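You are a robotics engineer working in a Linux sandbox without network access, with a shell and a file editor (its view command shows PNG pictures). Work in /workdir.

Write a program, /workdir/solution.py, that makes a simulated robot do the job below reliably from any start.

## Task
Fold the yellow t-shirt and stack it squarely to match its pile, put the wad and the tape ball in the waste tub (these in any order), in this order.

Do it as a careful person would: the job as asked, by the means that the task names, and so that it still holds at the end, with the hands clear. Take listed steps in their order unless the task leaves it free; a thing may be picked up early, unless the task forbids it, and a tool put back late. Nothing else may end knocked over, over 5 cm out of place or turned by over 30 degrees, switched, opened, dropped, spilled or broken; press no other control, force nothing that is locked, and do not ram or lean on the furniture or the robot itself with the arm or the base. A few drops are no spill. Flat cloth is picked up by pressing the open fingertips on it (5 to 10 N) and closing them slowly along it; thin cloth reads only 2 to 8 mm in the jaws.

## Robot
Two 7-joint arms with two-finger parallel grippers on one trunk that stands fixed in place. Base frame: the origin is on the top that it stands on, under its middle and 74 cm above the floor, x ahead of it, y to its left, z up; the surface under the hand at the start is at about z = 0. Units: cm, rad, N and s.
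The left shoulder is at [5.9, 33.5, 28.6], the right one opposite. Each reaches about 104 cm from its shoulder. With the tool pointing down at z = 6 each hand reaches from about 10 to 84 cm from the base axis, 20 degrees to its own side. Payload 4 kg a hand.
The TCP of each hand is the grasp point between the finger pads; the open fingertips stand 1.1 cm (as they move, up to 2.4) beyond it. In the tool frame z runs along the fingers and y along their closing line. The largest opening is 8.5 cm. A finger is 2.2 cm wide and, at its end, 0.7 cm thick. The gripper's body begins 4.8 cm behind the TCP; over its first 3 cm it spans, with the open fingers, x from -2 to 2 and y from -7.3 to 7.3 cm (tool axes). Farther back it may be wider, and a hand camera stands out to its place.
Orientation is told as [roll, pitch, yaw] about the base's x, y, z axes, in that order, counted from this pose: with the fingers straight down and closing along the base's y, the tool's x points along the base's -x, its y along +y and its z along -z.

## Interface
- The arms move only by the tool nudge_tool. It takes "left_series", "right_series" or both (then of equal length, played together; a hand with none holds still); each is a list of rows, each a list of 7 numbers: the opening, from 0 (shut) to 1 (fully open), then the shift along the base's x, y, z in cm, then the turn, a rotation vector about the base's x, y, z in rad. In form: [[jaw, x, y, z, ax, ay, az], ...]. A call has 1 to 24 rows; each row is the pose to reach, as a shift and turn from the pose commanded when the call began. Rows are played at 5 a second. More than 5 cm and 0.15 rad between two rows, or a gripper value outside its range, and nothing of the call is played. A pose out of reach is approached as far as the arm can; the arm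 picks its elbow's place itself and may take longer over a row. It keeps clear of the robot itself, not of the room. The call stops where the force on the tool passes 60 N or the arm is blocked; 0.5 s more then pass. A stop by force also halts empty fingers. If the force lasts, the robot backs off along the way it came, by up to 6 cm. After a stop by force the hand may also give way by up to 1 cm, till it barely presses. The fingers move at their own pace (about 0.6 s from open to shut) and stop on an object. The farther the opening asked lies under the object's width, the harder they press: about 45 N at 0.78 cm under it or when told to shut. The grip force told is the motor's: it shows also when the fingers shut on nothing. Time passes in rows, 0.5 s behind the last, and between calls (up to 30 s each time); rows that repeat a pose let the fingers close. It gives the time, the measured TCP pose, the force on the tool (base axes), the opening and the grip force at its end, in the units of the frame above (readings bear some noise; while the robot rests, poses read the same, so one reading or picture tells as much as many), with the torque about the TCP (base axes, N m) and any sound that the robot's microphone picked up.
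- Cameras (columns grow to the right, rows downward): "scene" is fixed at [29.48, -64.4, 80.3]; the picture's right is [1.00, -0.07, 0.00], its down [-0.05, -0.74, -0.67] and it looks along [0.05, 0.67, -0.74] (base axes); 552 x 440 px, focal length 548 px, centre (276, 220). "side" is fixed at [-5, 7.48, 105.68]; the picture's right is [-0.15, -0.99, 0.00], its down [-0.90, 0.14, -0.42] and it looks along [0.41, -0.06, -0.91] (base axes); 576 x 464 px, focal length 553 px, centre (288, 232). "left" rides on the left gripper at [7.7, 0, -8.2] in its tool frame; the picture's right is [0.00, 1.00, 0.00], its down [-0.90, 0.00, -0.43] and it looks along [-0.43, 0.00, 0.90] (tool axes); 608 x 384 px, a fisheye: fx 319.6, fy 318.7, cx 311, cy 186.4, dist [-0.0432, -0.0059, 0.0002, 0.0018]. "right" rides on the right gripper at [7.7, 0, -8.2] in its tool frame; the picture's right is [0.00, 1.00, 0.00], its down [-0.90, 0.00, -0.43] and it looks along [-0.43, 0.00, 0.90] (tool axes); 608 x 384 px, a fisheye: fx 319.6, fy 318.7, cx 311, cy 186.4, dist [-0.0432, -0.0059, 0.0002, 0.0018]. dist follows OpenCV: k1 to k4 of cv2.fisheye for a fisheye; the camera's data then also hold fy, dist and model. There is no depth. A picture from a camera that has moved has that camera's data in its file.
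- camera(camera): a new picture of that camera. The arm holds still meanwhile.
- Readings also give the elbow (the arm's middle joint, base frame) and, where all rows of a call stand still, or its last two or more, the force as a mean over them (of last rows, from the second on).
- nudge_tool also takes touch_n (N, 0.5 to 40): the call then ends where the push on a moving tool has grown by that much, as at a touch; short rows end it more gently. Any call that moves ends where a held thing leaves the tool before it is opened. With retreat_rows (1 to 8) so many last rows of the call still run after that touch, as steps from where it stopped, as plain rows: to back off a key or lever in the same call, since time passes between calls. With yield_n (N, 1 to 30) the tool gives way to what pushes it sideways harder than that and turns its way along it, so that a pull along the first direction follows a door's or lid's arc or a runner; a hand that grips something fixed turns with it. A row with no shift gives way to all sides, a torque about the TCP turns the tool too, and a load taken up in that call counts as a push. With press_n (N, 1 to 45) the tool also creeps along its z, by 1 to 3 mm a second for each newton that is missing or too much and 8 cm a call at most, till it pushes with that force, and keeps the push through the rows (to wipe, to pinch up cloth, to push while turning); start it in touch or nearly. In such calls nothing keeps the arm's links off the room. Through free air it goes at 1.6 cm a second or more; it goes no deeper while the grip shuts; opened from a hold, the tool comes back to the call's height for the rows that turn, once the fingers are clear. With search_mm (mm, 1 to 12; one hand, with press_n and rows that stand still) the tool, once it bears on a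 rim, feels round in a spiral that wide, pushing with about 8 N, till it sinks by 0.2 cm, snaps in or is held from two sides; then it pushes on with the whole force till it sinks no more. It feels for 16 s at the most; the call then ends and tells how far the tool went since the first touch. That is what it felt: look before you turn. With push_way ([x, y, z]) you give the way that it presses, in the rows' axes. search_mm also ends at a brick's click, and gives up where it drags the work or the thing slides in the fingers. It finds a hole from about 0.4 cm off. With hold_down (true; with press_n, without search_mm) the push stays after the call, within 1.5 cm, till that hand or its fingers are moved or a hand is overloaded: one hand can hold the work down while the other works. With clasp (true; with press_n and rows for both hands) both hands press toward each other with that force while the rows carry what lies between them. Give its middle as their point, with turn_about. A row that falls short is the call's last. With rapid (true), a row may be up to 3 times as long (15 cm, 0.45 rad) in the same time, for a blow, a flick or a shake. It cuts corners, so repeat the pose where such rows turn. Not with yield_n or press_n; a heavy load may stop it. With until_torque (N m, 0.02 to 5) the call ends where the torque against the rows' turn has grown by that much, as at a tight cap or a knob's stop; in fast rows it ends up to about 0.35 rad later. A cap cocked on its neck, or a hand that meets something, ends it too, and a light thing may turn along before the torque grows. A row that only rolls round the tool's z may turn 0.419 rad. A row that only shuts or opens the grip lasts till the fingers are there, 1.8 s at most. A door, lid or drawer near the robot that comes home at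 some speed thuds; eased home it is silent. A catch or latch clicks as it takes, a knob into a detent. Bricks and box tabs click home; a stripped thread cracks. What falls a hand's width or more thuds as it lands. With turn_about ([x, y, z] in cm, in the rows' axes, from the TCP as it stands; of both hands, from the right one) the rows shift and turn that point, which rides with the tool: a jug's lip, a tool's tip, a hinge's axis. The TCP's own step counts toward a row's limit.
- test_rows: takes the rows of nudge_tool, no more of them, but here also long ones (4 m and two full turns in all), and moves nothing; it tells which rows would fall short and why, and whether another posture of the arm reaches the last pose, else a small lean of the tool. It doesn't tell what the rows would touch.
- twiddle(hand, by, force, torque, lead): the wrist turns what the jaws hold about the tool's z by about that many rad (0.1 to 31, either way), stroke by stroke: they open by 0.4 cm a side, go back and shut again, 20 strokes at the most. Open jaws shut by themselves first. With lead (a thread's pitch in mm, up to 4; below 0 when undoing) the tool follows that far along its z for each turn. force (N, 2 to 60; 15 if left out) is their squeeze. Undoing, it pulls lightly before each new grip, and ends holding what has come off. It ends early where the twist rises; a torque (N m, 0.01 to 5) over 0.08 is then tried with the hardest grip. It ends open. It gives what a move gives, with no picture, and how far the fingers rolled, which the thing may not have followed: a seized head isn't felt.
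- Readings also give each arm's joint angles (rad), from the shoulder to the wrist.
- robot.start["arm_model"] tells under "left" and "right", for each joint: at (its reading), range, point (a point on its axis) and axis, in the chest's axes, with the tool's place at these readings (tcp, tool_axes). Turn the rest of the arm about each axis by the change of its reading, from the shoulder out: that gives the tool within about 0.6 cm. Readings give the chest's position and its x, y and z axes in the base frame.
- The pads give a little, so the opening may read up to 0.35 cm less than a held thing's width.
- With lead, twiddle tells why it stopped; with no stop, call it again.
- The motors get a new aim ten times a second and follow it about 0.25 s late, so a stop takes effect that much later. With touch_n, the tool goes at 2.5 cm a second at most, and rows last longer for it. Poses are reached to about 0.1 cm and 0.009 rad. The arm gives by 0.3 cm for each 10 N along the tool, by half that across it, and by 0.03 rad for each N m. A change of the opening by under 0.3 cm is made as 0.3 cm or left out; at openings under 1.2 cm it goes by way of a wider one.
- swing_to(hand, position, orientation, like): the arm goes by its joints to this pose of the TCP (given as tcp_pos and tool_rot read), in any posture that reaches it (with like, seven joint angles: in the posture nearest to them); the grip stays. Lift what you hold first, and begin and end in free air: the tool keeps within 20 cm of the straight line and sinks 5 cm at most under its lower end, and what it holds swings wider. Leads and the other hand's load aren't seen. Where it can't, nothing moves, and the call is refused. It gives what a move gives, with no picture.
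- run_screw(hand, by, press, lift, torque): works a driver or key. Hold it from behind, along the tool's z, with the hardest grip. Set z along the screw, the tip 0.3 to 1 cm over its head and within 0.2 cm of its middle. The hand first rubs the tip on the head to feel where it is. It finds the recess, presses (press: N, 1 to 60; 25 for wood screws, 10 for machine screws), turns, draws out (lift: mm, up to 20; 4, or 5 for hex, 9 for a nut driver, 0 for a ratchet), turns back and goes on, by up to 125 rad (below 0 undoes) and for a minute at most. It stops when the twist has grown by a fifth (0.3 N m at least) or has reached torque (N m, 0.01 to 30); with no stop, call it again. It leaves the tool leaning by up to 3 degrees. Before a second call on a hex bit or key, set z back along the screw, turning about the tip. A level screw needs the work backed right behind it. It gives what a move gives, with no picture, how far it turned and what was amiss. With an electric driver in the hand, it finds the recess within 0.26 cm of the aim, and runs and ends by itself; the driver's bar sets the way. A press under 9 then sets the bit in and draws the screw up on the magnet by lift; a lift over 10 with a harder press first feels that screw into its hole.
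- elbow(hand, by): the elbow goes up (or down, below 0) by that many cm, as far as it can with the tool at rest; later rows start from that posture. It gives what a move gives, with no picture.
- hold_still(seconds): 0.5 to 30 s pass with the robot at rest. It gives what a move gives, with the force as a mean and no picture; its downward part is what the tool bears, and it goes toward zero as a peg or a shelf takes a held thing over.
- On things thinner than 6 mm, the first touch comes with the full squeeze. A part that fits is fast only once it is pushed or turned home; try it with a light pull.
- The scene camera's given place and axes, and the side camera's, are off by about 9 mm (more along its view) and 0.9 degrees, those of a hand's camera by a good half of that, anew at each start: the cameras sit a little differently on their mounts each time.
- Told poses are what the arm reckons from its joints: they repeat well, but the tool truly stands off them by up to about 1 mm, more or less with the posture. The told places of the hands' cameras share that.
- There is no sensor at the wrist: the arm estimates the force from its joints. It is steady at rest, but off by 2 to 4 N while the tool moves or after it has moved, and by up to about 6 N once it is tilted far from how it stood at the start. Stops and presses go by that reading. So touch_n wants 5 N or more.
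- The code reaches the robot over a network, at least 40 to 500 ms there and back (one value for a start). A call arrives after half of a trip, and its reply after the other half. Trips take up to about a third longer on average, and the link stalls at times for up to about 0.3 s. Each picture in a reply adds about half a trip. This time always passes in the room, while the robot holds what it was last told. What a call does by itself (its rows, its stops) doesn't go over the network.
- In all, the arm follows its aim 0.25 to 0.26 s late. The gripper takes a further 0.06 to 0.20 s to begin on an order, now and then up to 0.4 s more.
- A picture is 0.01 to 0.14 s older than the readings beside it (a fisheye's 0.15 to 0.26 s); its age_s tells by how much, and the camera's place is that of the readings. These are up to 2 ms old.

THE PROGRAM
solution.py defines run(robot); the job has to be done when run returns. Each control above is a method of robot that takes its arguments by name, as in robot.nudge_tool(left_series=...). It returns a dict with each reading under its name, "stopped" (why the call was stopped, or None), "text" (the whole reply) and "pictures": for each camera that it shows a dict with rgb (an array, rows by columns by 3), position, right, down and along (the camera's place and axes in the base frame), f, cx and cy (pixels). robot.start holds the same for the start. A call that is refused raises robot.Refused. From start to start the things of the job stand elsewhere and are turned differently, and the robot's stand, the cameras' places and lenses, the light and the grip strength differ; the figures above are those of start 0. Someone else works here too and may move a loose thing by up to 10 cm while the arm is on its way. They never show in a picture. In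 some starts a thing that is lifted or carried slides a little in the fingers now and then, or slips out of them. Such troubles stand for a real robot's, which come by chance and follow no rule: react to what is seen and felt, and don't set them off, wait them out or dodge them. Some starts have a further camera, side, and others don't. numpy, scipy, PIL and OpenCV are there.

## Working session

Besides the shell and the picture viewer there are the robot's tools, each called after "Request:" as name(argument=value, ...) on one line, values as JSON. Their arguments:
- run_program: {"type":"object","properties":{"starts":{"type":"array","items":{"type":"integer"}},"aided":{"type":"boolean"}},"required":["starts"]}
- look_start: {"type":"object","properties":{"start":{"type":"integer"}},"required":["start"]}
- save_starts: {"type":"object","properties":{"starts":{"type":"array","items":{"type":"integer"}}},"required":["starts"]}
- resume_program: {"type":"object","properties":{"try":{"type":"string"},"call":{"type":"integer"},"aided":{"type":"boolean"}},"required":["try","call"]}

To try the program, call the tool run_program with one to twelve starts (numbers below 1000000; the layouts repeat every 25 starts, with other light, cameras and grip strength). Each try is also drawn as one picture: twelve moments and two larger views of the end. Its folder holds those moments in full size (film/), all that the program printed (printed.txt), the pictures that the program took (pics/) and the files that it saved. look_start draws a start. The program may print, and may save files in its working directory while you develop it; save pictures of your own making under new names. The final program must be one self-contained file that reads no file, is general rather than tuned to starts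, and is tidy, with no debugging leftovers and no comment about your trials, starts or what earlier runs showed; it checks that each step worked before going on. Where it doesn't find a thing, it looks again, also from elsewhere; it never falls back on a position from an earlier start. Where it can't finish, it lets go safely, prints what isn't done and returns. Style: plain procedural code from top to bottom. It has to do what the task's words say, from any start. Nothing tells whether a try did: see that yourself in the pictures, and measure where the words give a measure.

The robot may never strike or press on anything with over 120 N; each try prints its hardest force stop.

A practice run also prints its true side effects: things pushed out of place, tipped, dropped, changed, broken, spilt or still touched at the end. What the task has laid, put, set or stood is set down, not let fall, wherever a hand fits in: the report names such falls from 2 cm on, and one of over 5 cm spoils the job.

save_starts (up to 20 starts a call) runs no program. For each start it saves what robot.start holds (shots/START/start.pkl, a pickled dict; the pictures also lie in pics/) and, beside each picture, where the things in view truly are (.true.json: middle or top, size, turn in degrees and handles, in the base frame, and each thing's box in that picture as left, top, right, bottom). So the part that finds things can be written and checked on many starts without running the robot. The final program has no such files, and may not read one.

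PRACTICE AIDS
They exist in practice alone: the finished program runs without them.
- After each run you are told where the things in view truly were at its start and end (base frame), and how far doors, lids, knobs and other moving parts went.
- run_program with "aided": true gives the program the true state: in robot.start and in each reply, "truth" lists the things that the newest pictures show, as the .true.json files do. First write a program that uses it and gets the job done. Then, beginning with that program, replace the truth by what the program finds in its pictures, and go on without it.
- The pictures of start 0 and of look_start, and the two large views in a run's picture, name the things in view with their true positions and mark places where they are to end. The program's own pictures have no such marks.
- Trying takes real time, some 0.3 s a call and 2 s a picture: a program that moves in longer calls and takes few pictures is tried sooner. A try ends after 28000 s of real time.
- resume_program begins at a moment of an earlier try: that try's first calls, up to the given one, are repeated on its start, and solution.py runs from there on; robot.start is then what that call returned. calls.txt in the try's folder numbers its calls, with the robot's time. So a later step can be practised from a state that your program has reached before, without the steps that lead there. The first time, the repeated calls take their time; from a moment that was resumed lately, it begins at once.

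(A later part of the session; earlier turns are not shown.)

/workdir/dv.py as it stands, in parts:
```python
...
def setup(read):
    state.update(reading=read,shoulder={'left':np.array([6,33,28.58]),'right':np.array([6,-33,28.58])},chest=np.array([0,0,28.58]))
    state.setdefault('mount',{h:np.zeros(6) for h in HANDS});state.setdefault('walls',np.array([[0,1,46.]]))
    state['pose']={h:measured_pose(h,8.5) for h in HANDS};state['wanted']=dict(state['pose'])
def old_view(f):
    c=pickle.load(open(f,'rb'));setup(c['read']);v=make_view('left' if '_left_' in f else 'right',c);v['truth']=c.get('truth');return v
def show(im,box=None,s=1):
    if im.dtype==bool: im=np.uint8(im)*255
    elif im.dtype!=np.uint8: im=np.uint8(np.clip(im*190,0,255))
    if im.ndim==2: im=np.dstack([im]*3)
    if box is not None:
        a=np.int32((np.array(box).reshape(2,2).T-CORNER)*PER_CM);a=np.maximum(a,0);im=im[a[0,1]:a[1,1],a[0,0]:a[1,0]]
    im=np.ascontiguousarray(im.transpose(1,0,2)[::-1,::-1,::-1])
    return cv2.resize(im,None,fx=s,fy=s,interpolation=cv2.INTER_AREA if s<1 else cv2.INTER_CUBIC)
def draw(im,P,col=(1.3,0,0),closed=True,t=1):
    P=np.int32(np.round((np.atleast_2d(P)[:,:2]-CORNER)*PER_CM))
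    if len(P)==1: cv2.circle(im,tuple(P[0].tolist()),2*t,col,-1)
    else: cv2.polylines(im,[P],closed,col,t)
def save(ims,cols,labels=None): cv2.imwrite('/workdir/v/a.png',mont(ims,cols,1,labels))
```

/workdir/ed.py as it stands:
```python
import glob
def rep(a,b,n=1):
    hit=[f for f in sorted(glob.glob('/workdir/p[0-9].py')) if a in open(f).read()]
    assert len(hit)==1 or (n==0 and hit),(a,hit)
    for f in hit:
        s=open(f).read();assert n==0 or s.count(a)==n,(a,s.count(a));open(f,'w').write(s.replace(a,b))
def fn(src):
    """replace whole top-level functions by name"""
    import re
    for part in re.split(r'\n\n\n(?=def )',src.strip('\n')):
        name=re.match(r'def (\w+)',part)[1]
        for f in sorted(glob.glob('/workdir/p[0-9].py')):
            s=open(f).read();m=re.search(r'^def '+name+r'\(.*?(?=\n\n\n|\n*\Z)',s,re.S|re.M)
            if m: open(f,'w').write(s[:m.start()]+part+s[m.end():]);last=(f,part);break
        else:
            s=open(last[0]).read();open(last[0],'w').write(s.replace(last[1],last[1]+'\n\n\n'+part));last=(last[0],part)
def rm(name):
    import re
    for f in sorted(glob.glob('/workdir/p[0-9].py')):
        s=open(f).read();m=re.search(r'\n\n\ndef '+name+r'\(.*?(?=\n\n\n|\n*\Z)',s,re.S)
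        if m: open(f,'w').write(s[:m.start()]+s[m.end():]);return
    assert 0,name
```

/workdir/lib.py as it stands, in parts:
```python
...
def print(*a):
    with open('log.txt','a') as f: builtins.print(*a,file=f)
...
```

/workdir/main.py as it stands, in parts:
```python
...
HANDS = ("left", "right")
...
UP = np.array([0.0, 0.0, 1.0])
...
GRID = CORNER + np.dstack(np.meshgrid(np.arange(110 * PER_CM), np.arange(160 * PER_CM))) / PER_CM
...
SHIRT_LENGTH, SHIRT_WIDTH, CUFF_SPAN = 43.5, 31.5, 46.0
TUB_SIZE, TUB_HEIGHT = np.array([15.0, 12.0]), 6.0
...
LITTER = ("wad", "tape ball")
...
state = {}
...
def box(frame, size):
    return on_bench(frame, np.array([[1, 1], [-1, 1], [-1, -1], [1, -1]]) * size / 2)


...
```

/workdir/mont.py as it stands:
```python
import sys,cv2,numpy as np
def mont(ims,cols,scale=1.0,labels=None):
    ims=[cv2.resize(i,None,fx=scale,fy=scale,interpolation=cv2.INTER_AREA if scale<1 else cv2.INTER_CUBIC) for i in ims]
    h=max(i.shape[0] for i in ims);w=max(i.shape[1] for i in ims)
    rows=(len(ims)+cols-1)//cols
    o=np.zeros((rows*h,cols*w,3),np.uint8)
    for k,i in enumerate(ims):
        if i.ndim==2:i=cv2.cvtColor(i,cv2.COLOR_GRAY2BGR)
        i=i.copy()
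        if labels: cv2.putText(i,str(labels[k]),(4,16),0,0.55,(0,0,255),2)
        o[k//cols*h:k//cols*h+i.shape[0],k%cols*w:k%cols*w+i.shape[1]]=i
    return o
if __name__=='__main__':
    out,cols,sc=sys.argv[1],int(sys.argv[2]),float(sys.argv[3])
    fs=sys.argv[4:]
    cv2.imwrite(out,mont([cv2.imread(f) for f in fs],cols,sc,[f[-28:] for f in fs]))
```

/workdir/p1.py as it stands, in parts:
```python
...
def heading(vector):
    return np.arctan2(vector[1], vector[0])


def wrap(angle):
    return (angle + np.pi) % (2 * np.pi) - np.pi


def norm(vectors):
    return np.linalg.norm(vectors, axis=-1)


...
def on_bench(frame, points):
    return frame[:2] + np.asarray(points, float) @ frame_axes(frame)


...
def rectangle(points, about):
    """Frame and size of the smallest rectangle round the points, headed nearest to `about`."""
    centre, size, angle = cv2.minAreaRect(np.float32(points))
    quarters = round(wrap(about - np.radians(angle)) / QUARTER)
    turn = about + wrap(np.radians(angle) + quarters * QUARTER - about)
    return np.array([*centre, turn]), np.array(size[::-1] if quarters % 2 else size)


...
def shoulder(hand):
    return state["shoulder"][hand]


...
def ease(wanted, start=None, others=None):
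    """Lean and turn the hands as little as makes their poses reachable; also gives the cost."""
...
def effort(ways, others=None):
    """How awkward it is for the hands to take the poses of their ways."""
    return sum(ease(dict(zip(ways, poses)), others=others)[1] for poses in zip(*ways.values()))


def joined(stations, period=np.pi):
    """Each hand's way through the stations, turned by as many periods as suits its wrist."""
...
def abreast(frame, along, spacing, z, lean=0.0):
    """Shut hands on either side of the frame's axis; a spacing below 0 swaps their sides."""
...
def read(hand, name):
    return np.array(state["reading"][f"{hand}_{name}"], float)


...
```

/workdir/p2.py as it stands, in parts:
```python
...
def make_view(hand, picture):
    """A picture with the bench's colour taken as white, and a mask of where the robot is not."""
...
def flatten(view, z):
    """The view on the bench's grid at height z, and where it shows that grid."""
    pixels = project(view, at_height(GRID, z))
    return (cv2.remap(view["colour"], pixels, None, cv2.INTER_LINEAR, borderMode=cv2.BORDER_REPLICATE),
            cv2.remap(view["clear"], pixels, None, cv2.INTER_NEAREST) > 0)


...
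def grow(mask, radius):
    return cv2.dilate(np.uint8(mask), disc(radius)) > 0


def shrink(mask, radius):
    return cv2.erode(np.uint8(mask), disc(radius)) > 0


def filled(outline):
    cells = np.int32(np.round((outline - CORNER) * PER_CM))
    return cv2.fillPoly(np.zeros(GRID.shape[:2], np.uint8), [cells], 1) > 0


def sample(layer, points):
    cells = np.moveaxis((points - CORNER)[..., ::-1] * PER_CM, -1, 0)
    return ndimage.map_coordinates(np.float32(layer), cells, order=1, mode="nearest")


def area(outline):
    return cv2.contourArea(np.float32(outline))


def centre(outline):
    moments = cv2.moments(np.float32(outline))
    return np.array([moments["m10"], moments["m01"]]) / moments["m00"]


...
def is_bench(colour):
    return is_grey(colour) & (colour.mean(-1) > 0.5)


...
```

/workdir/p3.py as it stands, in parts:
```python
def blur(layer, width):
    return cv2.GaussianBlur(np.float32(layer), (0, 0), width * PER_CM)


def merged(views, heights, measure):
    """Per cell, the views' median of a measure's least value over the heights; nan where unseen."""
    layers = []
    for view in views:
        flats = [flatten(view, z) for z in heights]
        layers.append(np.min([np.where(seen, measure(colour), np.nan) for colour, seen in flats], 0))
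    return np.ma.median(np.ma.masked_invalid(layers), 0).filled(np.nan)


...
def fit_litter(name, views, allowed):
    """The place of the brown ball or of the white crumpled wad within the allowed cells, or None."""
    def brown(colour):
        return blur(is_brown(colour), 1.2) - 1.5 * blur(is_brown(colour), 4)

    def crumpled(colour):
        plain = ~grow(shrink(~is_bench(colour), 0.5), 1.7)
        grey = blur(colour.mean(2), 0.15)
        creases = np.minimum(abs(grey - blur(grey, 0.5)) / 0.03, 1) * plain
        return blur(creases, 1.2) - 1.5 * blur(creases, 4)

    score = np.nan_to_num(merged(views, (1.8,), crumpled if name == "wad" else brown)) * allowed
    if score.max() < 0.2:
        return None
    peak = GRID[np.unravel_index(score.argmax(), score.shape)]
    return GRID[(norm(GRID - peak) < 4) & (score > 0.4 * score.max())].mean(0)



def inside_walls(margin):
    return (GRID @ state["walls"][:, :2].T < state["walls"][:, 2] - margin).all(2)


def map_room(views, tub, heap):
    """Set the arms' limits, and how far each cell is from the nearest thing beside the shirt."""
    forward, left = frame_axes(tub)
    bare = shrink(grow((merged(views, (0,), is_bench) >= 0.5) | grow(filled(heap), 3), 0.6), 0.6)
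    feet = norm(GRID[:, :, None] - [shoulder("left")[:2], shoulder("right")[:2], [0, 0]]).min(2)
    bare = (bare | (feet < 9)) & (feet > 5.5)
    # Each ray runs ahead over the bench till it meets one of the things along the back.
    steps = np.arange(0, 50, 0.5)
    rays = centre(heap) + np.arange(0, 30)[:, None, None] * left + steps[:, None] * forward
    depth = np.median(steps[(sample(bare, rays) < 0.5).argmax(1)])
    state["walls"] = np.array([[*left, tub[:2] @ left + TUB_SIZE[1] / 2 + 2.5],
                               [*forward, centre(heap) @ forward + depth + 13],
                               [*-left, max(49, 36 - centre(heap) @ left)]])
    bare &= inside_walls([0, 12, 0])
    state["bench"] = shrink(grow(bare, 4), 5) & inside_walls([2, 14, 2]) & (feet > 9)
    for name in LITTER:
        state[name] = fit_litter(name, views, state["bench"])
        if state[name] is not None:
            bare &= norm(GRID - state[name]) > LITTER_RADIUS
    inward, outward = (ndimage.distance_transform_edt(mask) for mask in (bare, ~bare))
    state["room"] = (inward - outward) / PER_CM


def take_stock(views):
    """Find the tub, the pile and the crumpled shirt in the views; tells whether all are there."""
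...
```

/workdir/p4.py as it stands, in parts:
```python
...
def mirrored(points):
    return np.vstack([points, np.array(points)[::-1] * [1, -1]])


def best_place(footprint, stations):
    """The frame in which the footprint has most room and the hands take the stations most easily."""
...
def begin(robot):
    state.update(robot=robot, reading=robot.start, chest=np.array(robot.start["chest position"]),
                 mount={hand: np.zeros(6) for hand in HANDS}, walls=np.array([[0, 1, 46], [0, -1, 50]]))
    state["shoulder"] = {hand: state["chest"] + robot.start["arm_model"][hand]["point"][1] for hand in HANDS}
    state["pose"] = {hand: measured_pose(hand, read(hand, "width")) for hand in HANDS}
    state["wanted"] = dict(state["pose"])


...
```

```bash
cd /workdir && python - <<'E'
from ed import *
rep('''    state["shoulder"] = {hand: state["chest"] + robot.start["arm_model"][hand]["point"][1] for hand in HANDS}
''','''    state["shoulder"] = {hand: state["chest"] + robot.start["arm_model"][hand]["point"][0] * (1 - UP)
                         for hand in HANDS}
''')
E
cat > t7.py <<'E'
from dv import *
ims=[]
for n in map(int,sys.argv[1:]):
    V,state['mount']=pickle.load(open(f'runs/010_start{n}/V.pk','rb'));t0=time.time()
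    old_view(glob.glob(f'runs/010_start{n}/s001*')[0])
    T={t['name']:t for v in V for t in v['truth'] if 'centre' in t and not(t['name'].startswith('folded') and t['centre'][2]<2)}
    err=lambda n,f:None if f is None else (f[:2]-T[n]['centre'][:2]).round(1)
    M.calibrate=lambda v:None
    ok=take_stock(V);tub=state['tub']
    print(n,ok,round(time.time()-t0),'tub',err('waste tub',tub),np.degrees(tub[2]).round(1),state['walls'][:,2],[err(k,state[k]) for k in LITTER],err('folded yellow t-shirt',state['pile'][0]),state['pile'][1],area(state['shirt'])/rectangle(state['shirt'],0)[1].prod())
    col=np.dstack([np.nan_to_num(merged(V,(0,),lambda c:c[...,i])) for i in range(3)]).astype(np.float32)
    col[state['room']>0]*=[.7,1,.7];col[state['bench']]*=[1,1,1.3];draw(col,box(tub,TUB_SIZE),t=2)
    for fp,st,c in ((mirrored([[11, 19], [20, 19], [42, 17]]),[(40,46,29),(13,32,1.5),(35,28,0)],(0,0,1.3)),(mirrored([[0, 6], [4, 13], [13, 20], [19, 16], [SHIRT_LENGTH + 3, 16]]),[(1, 28, 44), (42, 28, 1), (42.5, 13, 0, 0.15), (7, 13, 3.5, 0.15)],(1.3,0,0))):
        t0=time.time();f=best_place(fp,st);w=joined([abreast(f,*s) for s in st],2*np.pi)
        print('   ',f[:2],np.degrees(f[2]).round(),round(time.time()-t0),[round(ease({h:w[h][i] for h in w})[1],1) for i in range(len(st))],sample(state['room'],on_bench(f,fp)).min().round(1));draw(col,on_bench(f,fp),c,t=2)
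    ims.append(show(col,(-15,85,-65,65),.5))
save(ims,4)
E
python t7.py 0 1 4 8 12 13 16 18
```

```text
0 True 7 tub [-0.4  0.1] -1.1 [51.93 75.54 63.46] [array([0. , 0.1]), array([0.1, 0.1])] [-0.7 -0.1] [22.56 18.8 ] 0.7133182943963442
    [ 15. -31.] 15.0 3 [np.float64(0.0), np.float64(0.0), np.float64(0.0)] 2.5
    [12. -3.] -30.0 6 [np.float64(0.6), np.float64(0.0), np.float64(0.0), np.float64(0.4)] 1.4
1 True 7 tub [ 0.5 -0.2] 0.0 [80.98 79.83 49.  ] [array([-0.3, -1. ]), array([-0.1, -0.4])] [-0.2  0.4] [22.67 20.6 ] 0.7242197908406534
    [18.  4.] 0.0 3 [np.float64(0.0), np.float64(0.0), np.float64(0.0)] 5.8
    [38. 30.] -75.0 7 [np.float64(0.3), np.float64(0.0), np.float64(0.0), np.float64(0.0)] 1.7
4 True 8 tub [-0.3 -1. ] -1.7 [71.29 79.93 49.  ] [array([-0.4,  0. ]), array([-0.4, -0.3])] [-0.5  0.2] [22.51 20.49] 0.7312003887145211
    [16. 10.] -22.0 5 [np.float64(0.0), np.float64(0.0), np.float64(0.0)] 5.4
    [29. 21.] -68.0 6 [np.float64(0.0), np.float64(0.1), np.float64(0.1), np.float64(0.0)] 2.8
8 True 9 tub [0.1 0.8] 0.0 [46.99 80.02 70.39] [array([-0.1, -0.4]), array([ 0. , -0.1])] [-0.3  0.3] [22.23 19.01] 0.7062317884752863
    [ 16. -33.] 7.0 4 [np.float64(0.0), np.float64(0.0), np.float64(0.0)] 5.6
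    [ 18. -33.] 15.0 6 [np.float64(0.3), np.float64(0.0), np.float64(0.0), np.float64(0.1)] 1.1
12 True 8 tub [-0.5 -0.6] -46.1 [75.73 54.79 49.  ] [array([ 0.1, -0.4]), array([-0. , -0.3])] [0.  0.3] [22.27 19.07] 0.7254598445155204
    [ 46. -26.] 135.0 4 [np.float64(0.0), np.float64(0.1), np.float64(0.0)] 2.2
    [-20.   7.] -15.0 7 [np.float64(1.7), np.float64(0.5), np.float64(0.7), np.float64(0.8)] 5.1
13 True 7 tub [0.2 0. ] -47.3 [76.84 54.68 49.  ] [array([-0.2,  0.1]), array([-0.1, -0.1])] [-0.6  0.5] [18.93 22.58] 0.716547088296244
    [ 44. -27.] 135.0 4 [np.float64(0.0), np.float64(0.2), np.float64(0.0)] 2.8
    [20. 14.] -142.0 7 [np.float64(2.2), np.float64(2.8), np.float64(1.8), np.float64(0.4)] 2.3
16 True 7 tub [-0.   0.7] -4.6 [49.4  76.96 67.55] [array([-42.6, -68. ]), array([0.3, 0. ])] [-0.5  0.3] [22.41 18.88] 0.7059074460891623
    [ 14. -34.] 7.0 4 [np.float64(0.0), np.float64(0.0), np.float64(0.0)] 3.7
    [12. -3.] -38.0 7 [np.float64(1.0), np.float64(0.0), np.float64(0.0), np.float64(0.7)] 1.8
18 True 7 tub [-0.5 -0.1] -47.9 [76.4 54.9 49. ] [array([-50.6,  16.5]), array([-0.1,  0. ])] [-0.5  0.6] [22.45 18.92] 0.7140262023145371
    [27. 33.] -75.0 4 [np.float64(0.0), np.float64(0.0), np.float64(0.0)] 1.4
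    [18. -5.] 30.0 7 [np.float64(0.5), np.float64(0.0), np.float64(0.0), np.float64(0.1)] 1.7
```

View /workdir/v/a.png

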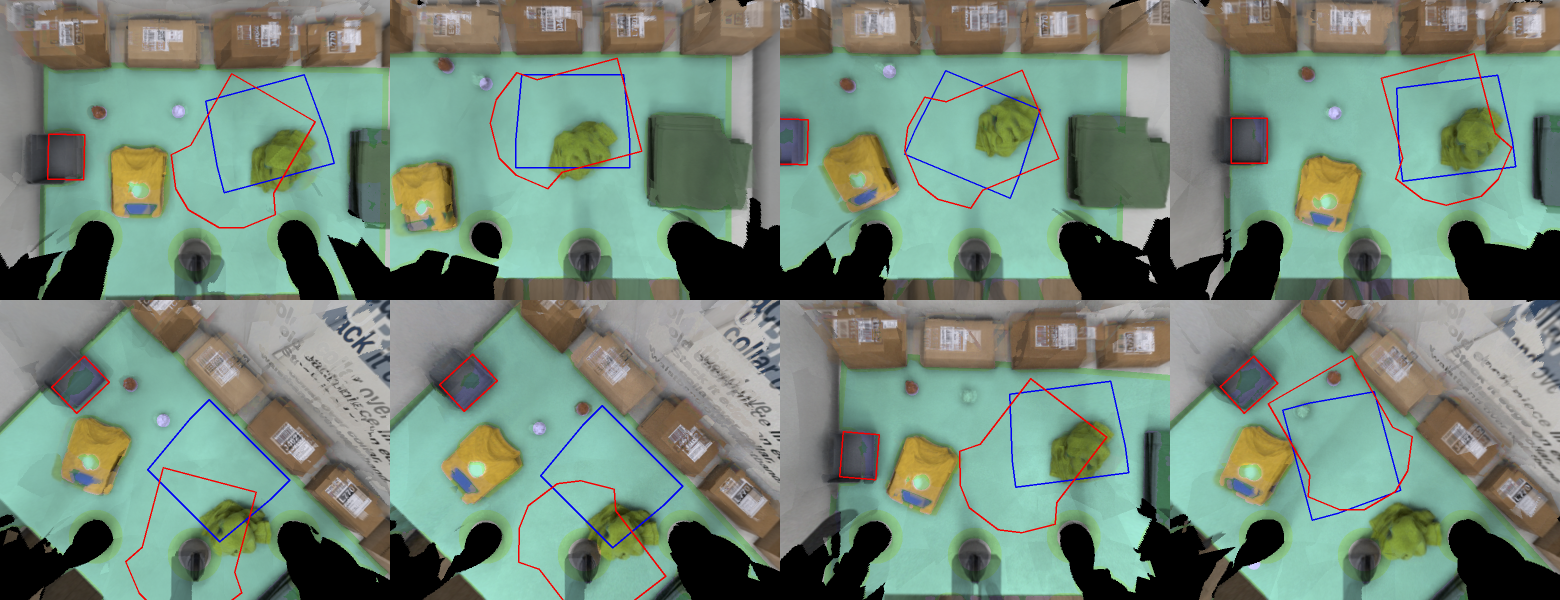

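```bash
cd /workdir && cat > t9.py <<'E'
from dv import *
ims=[];L=[]
def crumpled(colour):
    plain = ~grow(shrink(~is_bench(colour), 0.5), 1.7)
    grey = blur(colour.mean(2), 0.15)
    creases = np.minimum(abs(grey - blur(grey, 0.5)) / 0.03, 1) * plain
    return blur(creases, 1.2) - 1.5 * blur(creases, 4)
for n in range(40):
    s=pickle.load(open(f'shots/{n}/start.pkl','rb'));setup(s)
    f=glob.glob(f'shots/{n}/pics/*left*.true.json')[0]
    import json;d=json.load(open(f));d=d if isinstance(d,list) else d.get('things',d)
    w=[t for t in d if t['name']=='wad' and 'centre' in t]
    if not w: continue
    c=np.array(w[0]['centre'][:2]);v=make_view('left',s['pictures']['left']);col,seen=flatten(v,1.8)
    if sample(shrink(seen,3),c[None])[0]<.5: continue
    sc=crumpled(col);near=norm(GRID-c)<3
    ims.append(show(col,(c[0]-7,c[0]+7,c[1]-7,c[1]+7),1.6));L.append(f'{n} {sc[near].max():.2f} {sc[seen&~grow(near,2)&(norm(GRID-c)<14)].max():.2f}')
save(ims,9,L)
E
python t9.py
```

```text
(no output)
```

View /workdir/v/a.png

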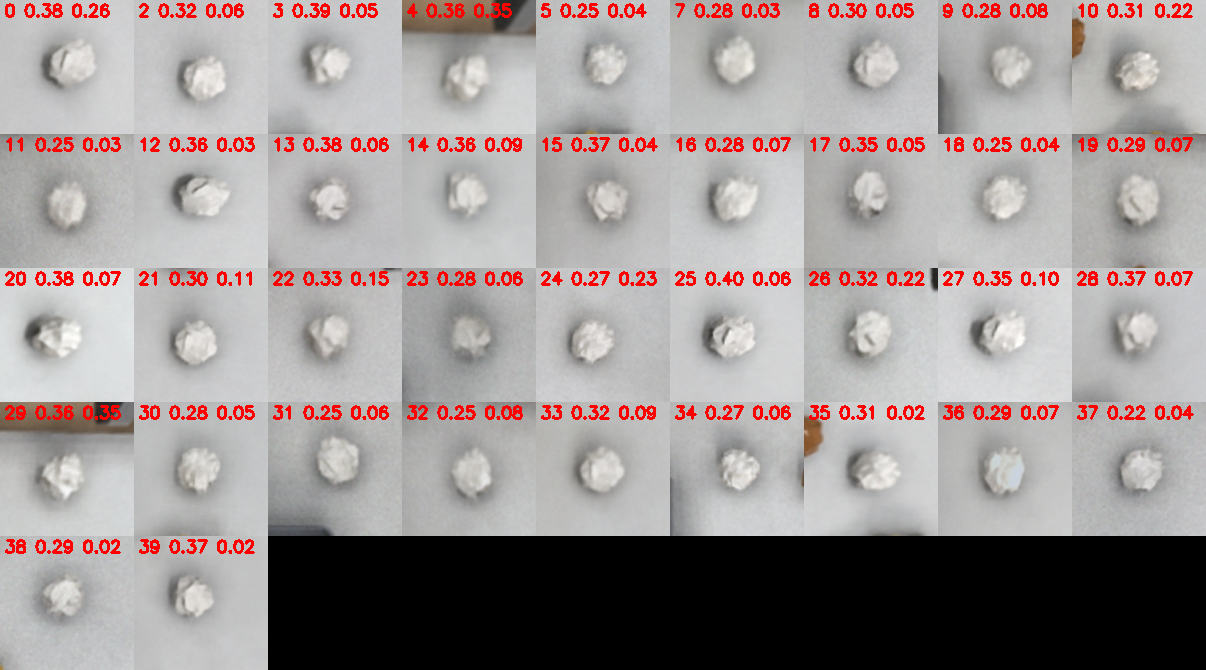

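```bash
cd /workdir && python - <<'E'
from ed import *
rep('''    state["bench"] = shrink(grow(bare, 4), 5) & inside_walls([2, 14, 2]) & (feet > 9)
''','''    parts = ndimage.label(shrink(grow(bare, 2.8), 4) & inside_walls([2, 14, 2]) & (feet > 12))[0]
    state["bench"] = (parts == np.bincount(parts[parts > 0]).argmax()) & ~filled(box(tub, TUB_SIZE + 2))
''')
rep('''np.where(seen, measure(colour), np.nan) for colour, seen in flats], 0))''','''np.where(shrink(seen, margin), measure(colour), np.nan)
                              for colour, seen in flats], 0))''')
rep('def merged(views, heights, measure):','def merged(views, heights, measure, margin=0):')
rep('''crumpled if name == "wad" else brown)) * allowed
    if score.max() < 0.2:''','''crumpled if name == "wad" else brown, 2)) * allowed
    if score.max() < 0.14:''')
fn('''
def best_place(footprint, stations, before, after):
    """A frame with room for the footprint, easy to work in and to come to from the poses before it."""
    crowded = np.float32(np.clip(2 - state["room"], 0, 4) ** 2 + 0.005 * np.maximum(6 - state["room"], 0))
    crowded, origins = crowded[::PER_CM, ::PER_CM], GRID[::PER_CM, ::PER_CM].reshape(-1, 1, 2)
    choices = []
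    for turned in np.radians(np.arange(-180, 180, 6))[:, None] * UP:
        shape = cv2.fillPoly(np.zeros((121, 121)), [np.int32(60.5 + on_bench(turned, footprint))], 1)
        cost = 16 * shape.sum() + cv2.filter2D(crowded - 16, -1, shape, borderType=cv2.BORDER_CONSTANT)
        cost = 0.3 * cost.ravel() + wrap(turned[2]) ** 2
        # A rough measure of the reach picks one origin for each heading.
        rough = cost.copy()
        for hand, way in joined([abreast(turned, *station) for station in stations]).items():
            own, other = (norm(origins + way[:, :2] - shoulder(h)[:2]) for h in (hand, OTHER[hand]))
            mast = norm(origins + way[:, :2])
            rough += 0.02 * (np.maximum([28 - own, own - 68, 22 - other, 18 - mast], 0) ** 2).sum((0, 2))
        best = rough.argmin()
        choices.append((rough[best], cost[best], turned + np.r_[origins[best, 0], 0]))
    choices = sorted(choices, key=lambda choice: choice[0])[:14]
    totals = [cost + effort(joined([before] + [abreast(frame, *station) for station in stations[:2]]))
              + effort(joined([abreast(frame, *station) for station in stations[2:]] + after, 2 * np.pi))
              for _, cost, frame in choices]
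    state["dbg"] = [(round(c[0], 1), round(c[1], 1), round(t, 1), c[2][:2], round(np.degrees(c[2][2]))) for c, t in zip(choices, totals)]
    return choices[np.argmin(totals)][2]
''')
E
python - <<'E'
s=open('/workdir/t7.py').read()
s=s.replace("f=best_place(fp,st);","tp=T['folded yellow t-shirt'];f=best_place(fp,st,abreast(np.r_[centre(state['shirt']),tub[2]+.8],0,24,0) if len(st)==3 else abreast(f,35,28,0),[] if len(st)==3 else [abreast(np.r_[tp['centre'][:2],np.radians(tp['yaw']+90)],0,14,5.5,.15)]);")
s=s.replace("[round(ease({h:w[h][i] for h in w})[1],1) for i in range(len(st))]","np.array([ease({h:w[h][i] for h in w})[1] for i in range(len(st))]),[(float(d[2]),d[4]) for d in sorted(state['dbg'],key=lambda d:d[2])[:5]]")
open('/workdir/t7.py','w').write(s)
E
python t7.py 0 1 4 8 12 13 16 18
```

```text
0 True 8 tub [-0.4  0.1] -1.1 [51.93 75.54 63.46] [array([0. , 0.1]), array([0.1, 0.1])] [-0.7 -0.1] [22.56 18.8 ] 0.7133182943963442
    [ 14. -32.] 12.0 1 [0.   0.02 0.  ] [(0.1, 12), (0.1, 18), (0.1, 6), (0.2, 24), (0.2, 0)] 3.5
    [11. -5.] -24.0 3 [0.31 0.   0.   0.37] [(1.3, -24), (1.4, -36), (1.6, -30), (1.7, -42), (2.3, -48)] 1.4
1 True 7 tub [ 0.5 -0.2] 0.0 [80.98 79.83 49.  ] [array([-0.3, -1. ]), array([-0.1, -0.4])] [-0.2  0.4] [22.67 20.6 ] 0.7242197908406534
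    [18.  4.] 0.0 2 [0.   0.01 0.  ] [(0.0, 0), (0.0, -6), (0.0, 6), (0.1, -12), (0.1, -18)] 5.8
    [16. -2.] 12.0 2 [0.   0.   0.   0.07] [(0.3, 12), (0.4, 18), (0.4, 24), (0.4, 6), (0.5, 30)] 2.1
4 True 7 tub [-0.3 -1. ] -1.7 [71.29 79.93 49.  ] [array([-0.4,  0.1]), array([-0.4, -0.3])] [-0.5  0.2] [22.51 20.49] 0.7312003887145211
    [18. -4.] 0.0 1 [0.   0.01 0.  ] [(0.0, 0), (0.0, -6), (0.0, 6), (0.1, 12), (0.1, -12)] 6.7
    [16.  3.] -18.0 2 [0.08 0.   0.   0.03] [(0.3, -18), (0.3, 18), (0.4, 24), (0.4, -24), (0.6, 30)] 1.7
8 True 8 tub [0.1 0.8] 0.0 [46.99 80.02 70.39] [array([-0. , -0.1]), array([ 0. , -0.1])] [-0.3  0.3] [22.23 19.01] 0.7062317884752863
    [ 16. -32.] 6.0 1 [0.   0.01 0.  ] [(0.0, 0), (0.0, 6), (0.0, 12), (0.1, 18), (0.2, -6)] 6.3
    [ 17. -32.] 12.0 3 [0.21 0.   0.   0.07] [(0.5, 12), (0.7, 18), (0.9, 24), (0.9, 6), (1.7, 30)] 2.4
12 True 7 tub [-0.5 -0.6] -46.1 [75.73 54.79 49.  ] [array([ 0.1, -0.4]), array([-0. , -0.3])] [0.  0.3] [22.27 19.07] 0.7254598445155204
    [-3.  2.] -6.0 2 [0.   0.54 0.01] [(7.2, 0), (7.2, -6), (7.3, 12), (7.4, -24), (7.8, -12)] 1.7
    [35. 16.] -120.0 4 [1.02 0.3  0.61 0.  ] [(10.9, -120), (12.8, -114), (13.9, -126), (14.9, -132), (15.5, 78)] 1.2
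13 True 8 tub [0.2 0. ] -47.3 [76.84 54.68 49.  ] [array([-0.2,  0.1]), array([-0.1, -0.1])] [-0.6  0.5] [18.93 22.58] 0.716547088296244
    [-1.  6.] -18.0 3 [0.   0.67 0.03] [(4.5, -18), (4.5, -12), (4.6, 0), (4.7, -24), (4.8, -36)] 1.6
    [35. 15.] -120.0 4 [0.86 0.25 1.05 0.  ] [(9.4, -120), (11.0, -114), (14.0, -126), (14.4, -132), (16.1, -108)] 0.9
16 True 8 tub [-0.   0.7] -4.6 [49.4  76.96 67.55] [array([-0.2, -0.1]), array([0.3, 0. ])] [-0.5  0.3] [22.41 18.88] 0.7059074460891623
    [ 14. -33.] 6.0 1 [0.   0.01 0.  ] [(0.1, 12), (0.1, 6), (0.1, 0), (0.1, 18), (0.2, 24)] 4.0
    [12. -7.] -30.0 3 [0.37 0.   0.   0.63] [(1.2, -30), (1.4, -36), (2.0, -42), (2.3, -48), (3.5, -54)] 1.6
18 True 10 tub [-0.5 -0.1] -47.9 [76.4 54.9 49. ] [array([-24.3,  47.9]), array([-0.2, -0. ])] [-0.5  0.6] [22.45 18.92] 0.7140262023145371
    [ 0. -4.] 12.0 2 [0.   0.45 0.01] [(221.0, 12), (221.1, 6), (221.2, 0), (221.4, -24), (221.4, -6)] 2.2
    [ 10. -10.] 30.0 3 [1.49 0.   0.   0.75] [(8.2, 30), (8.5, -114), (8.9, 36), (11.6, -108), (11.8, 78)] 0.6
```

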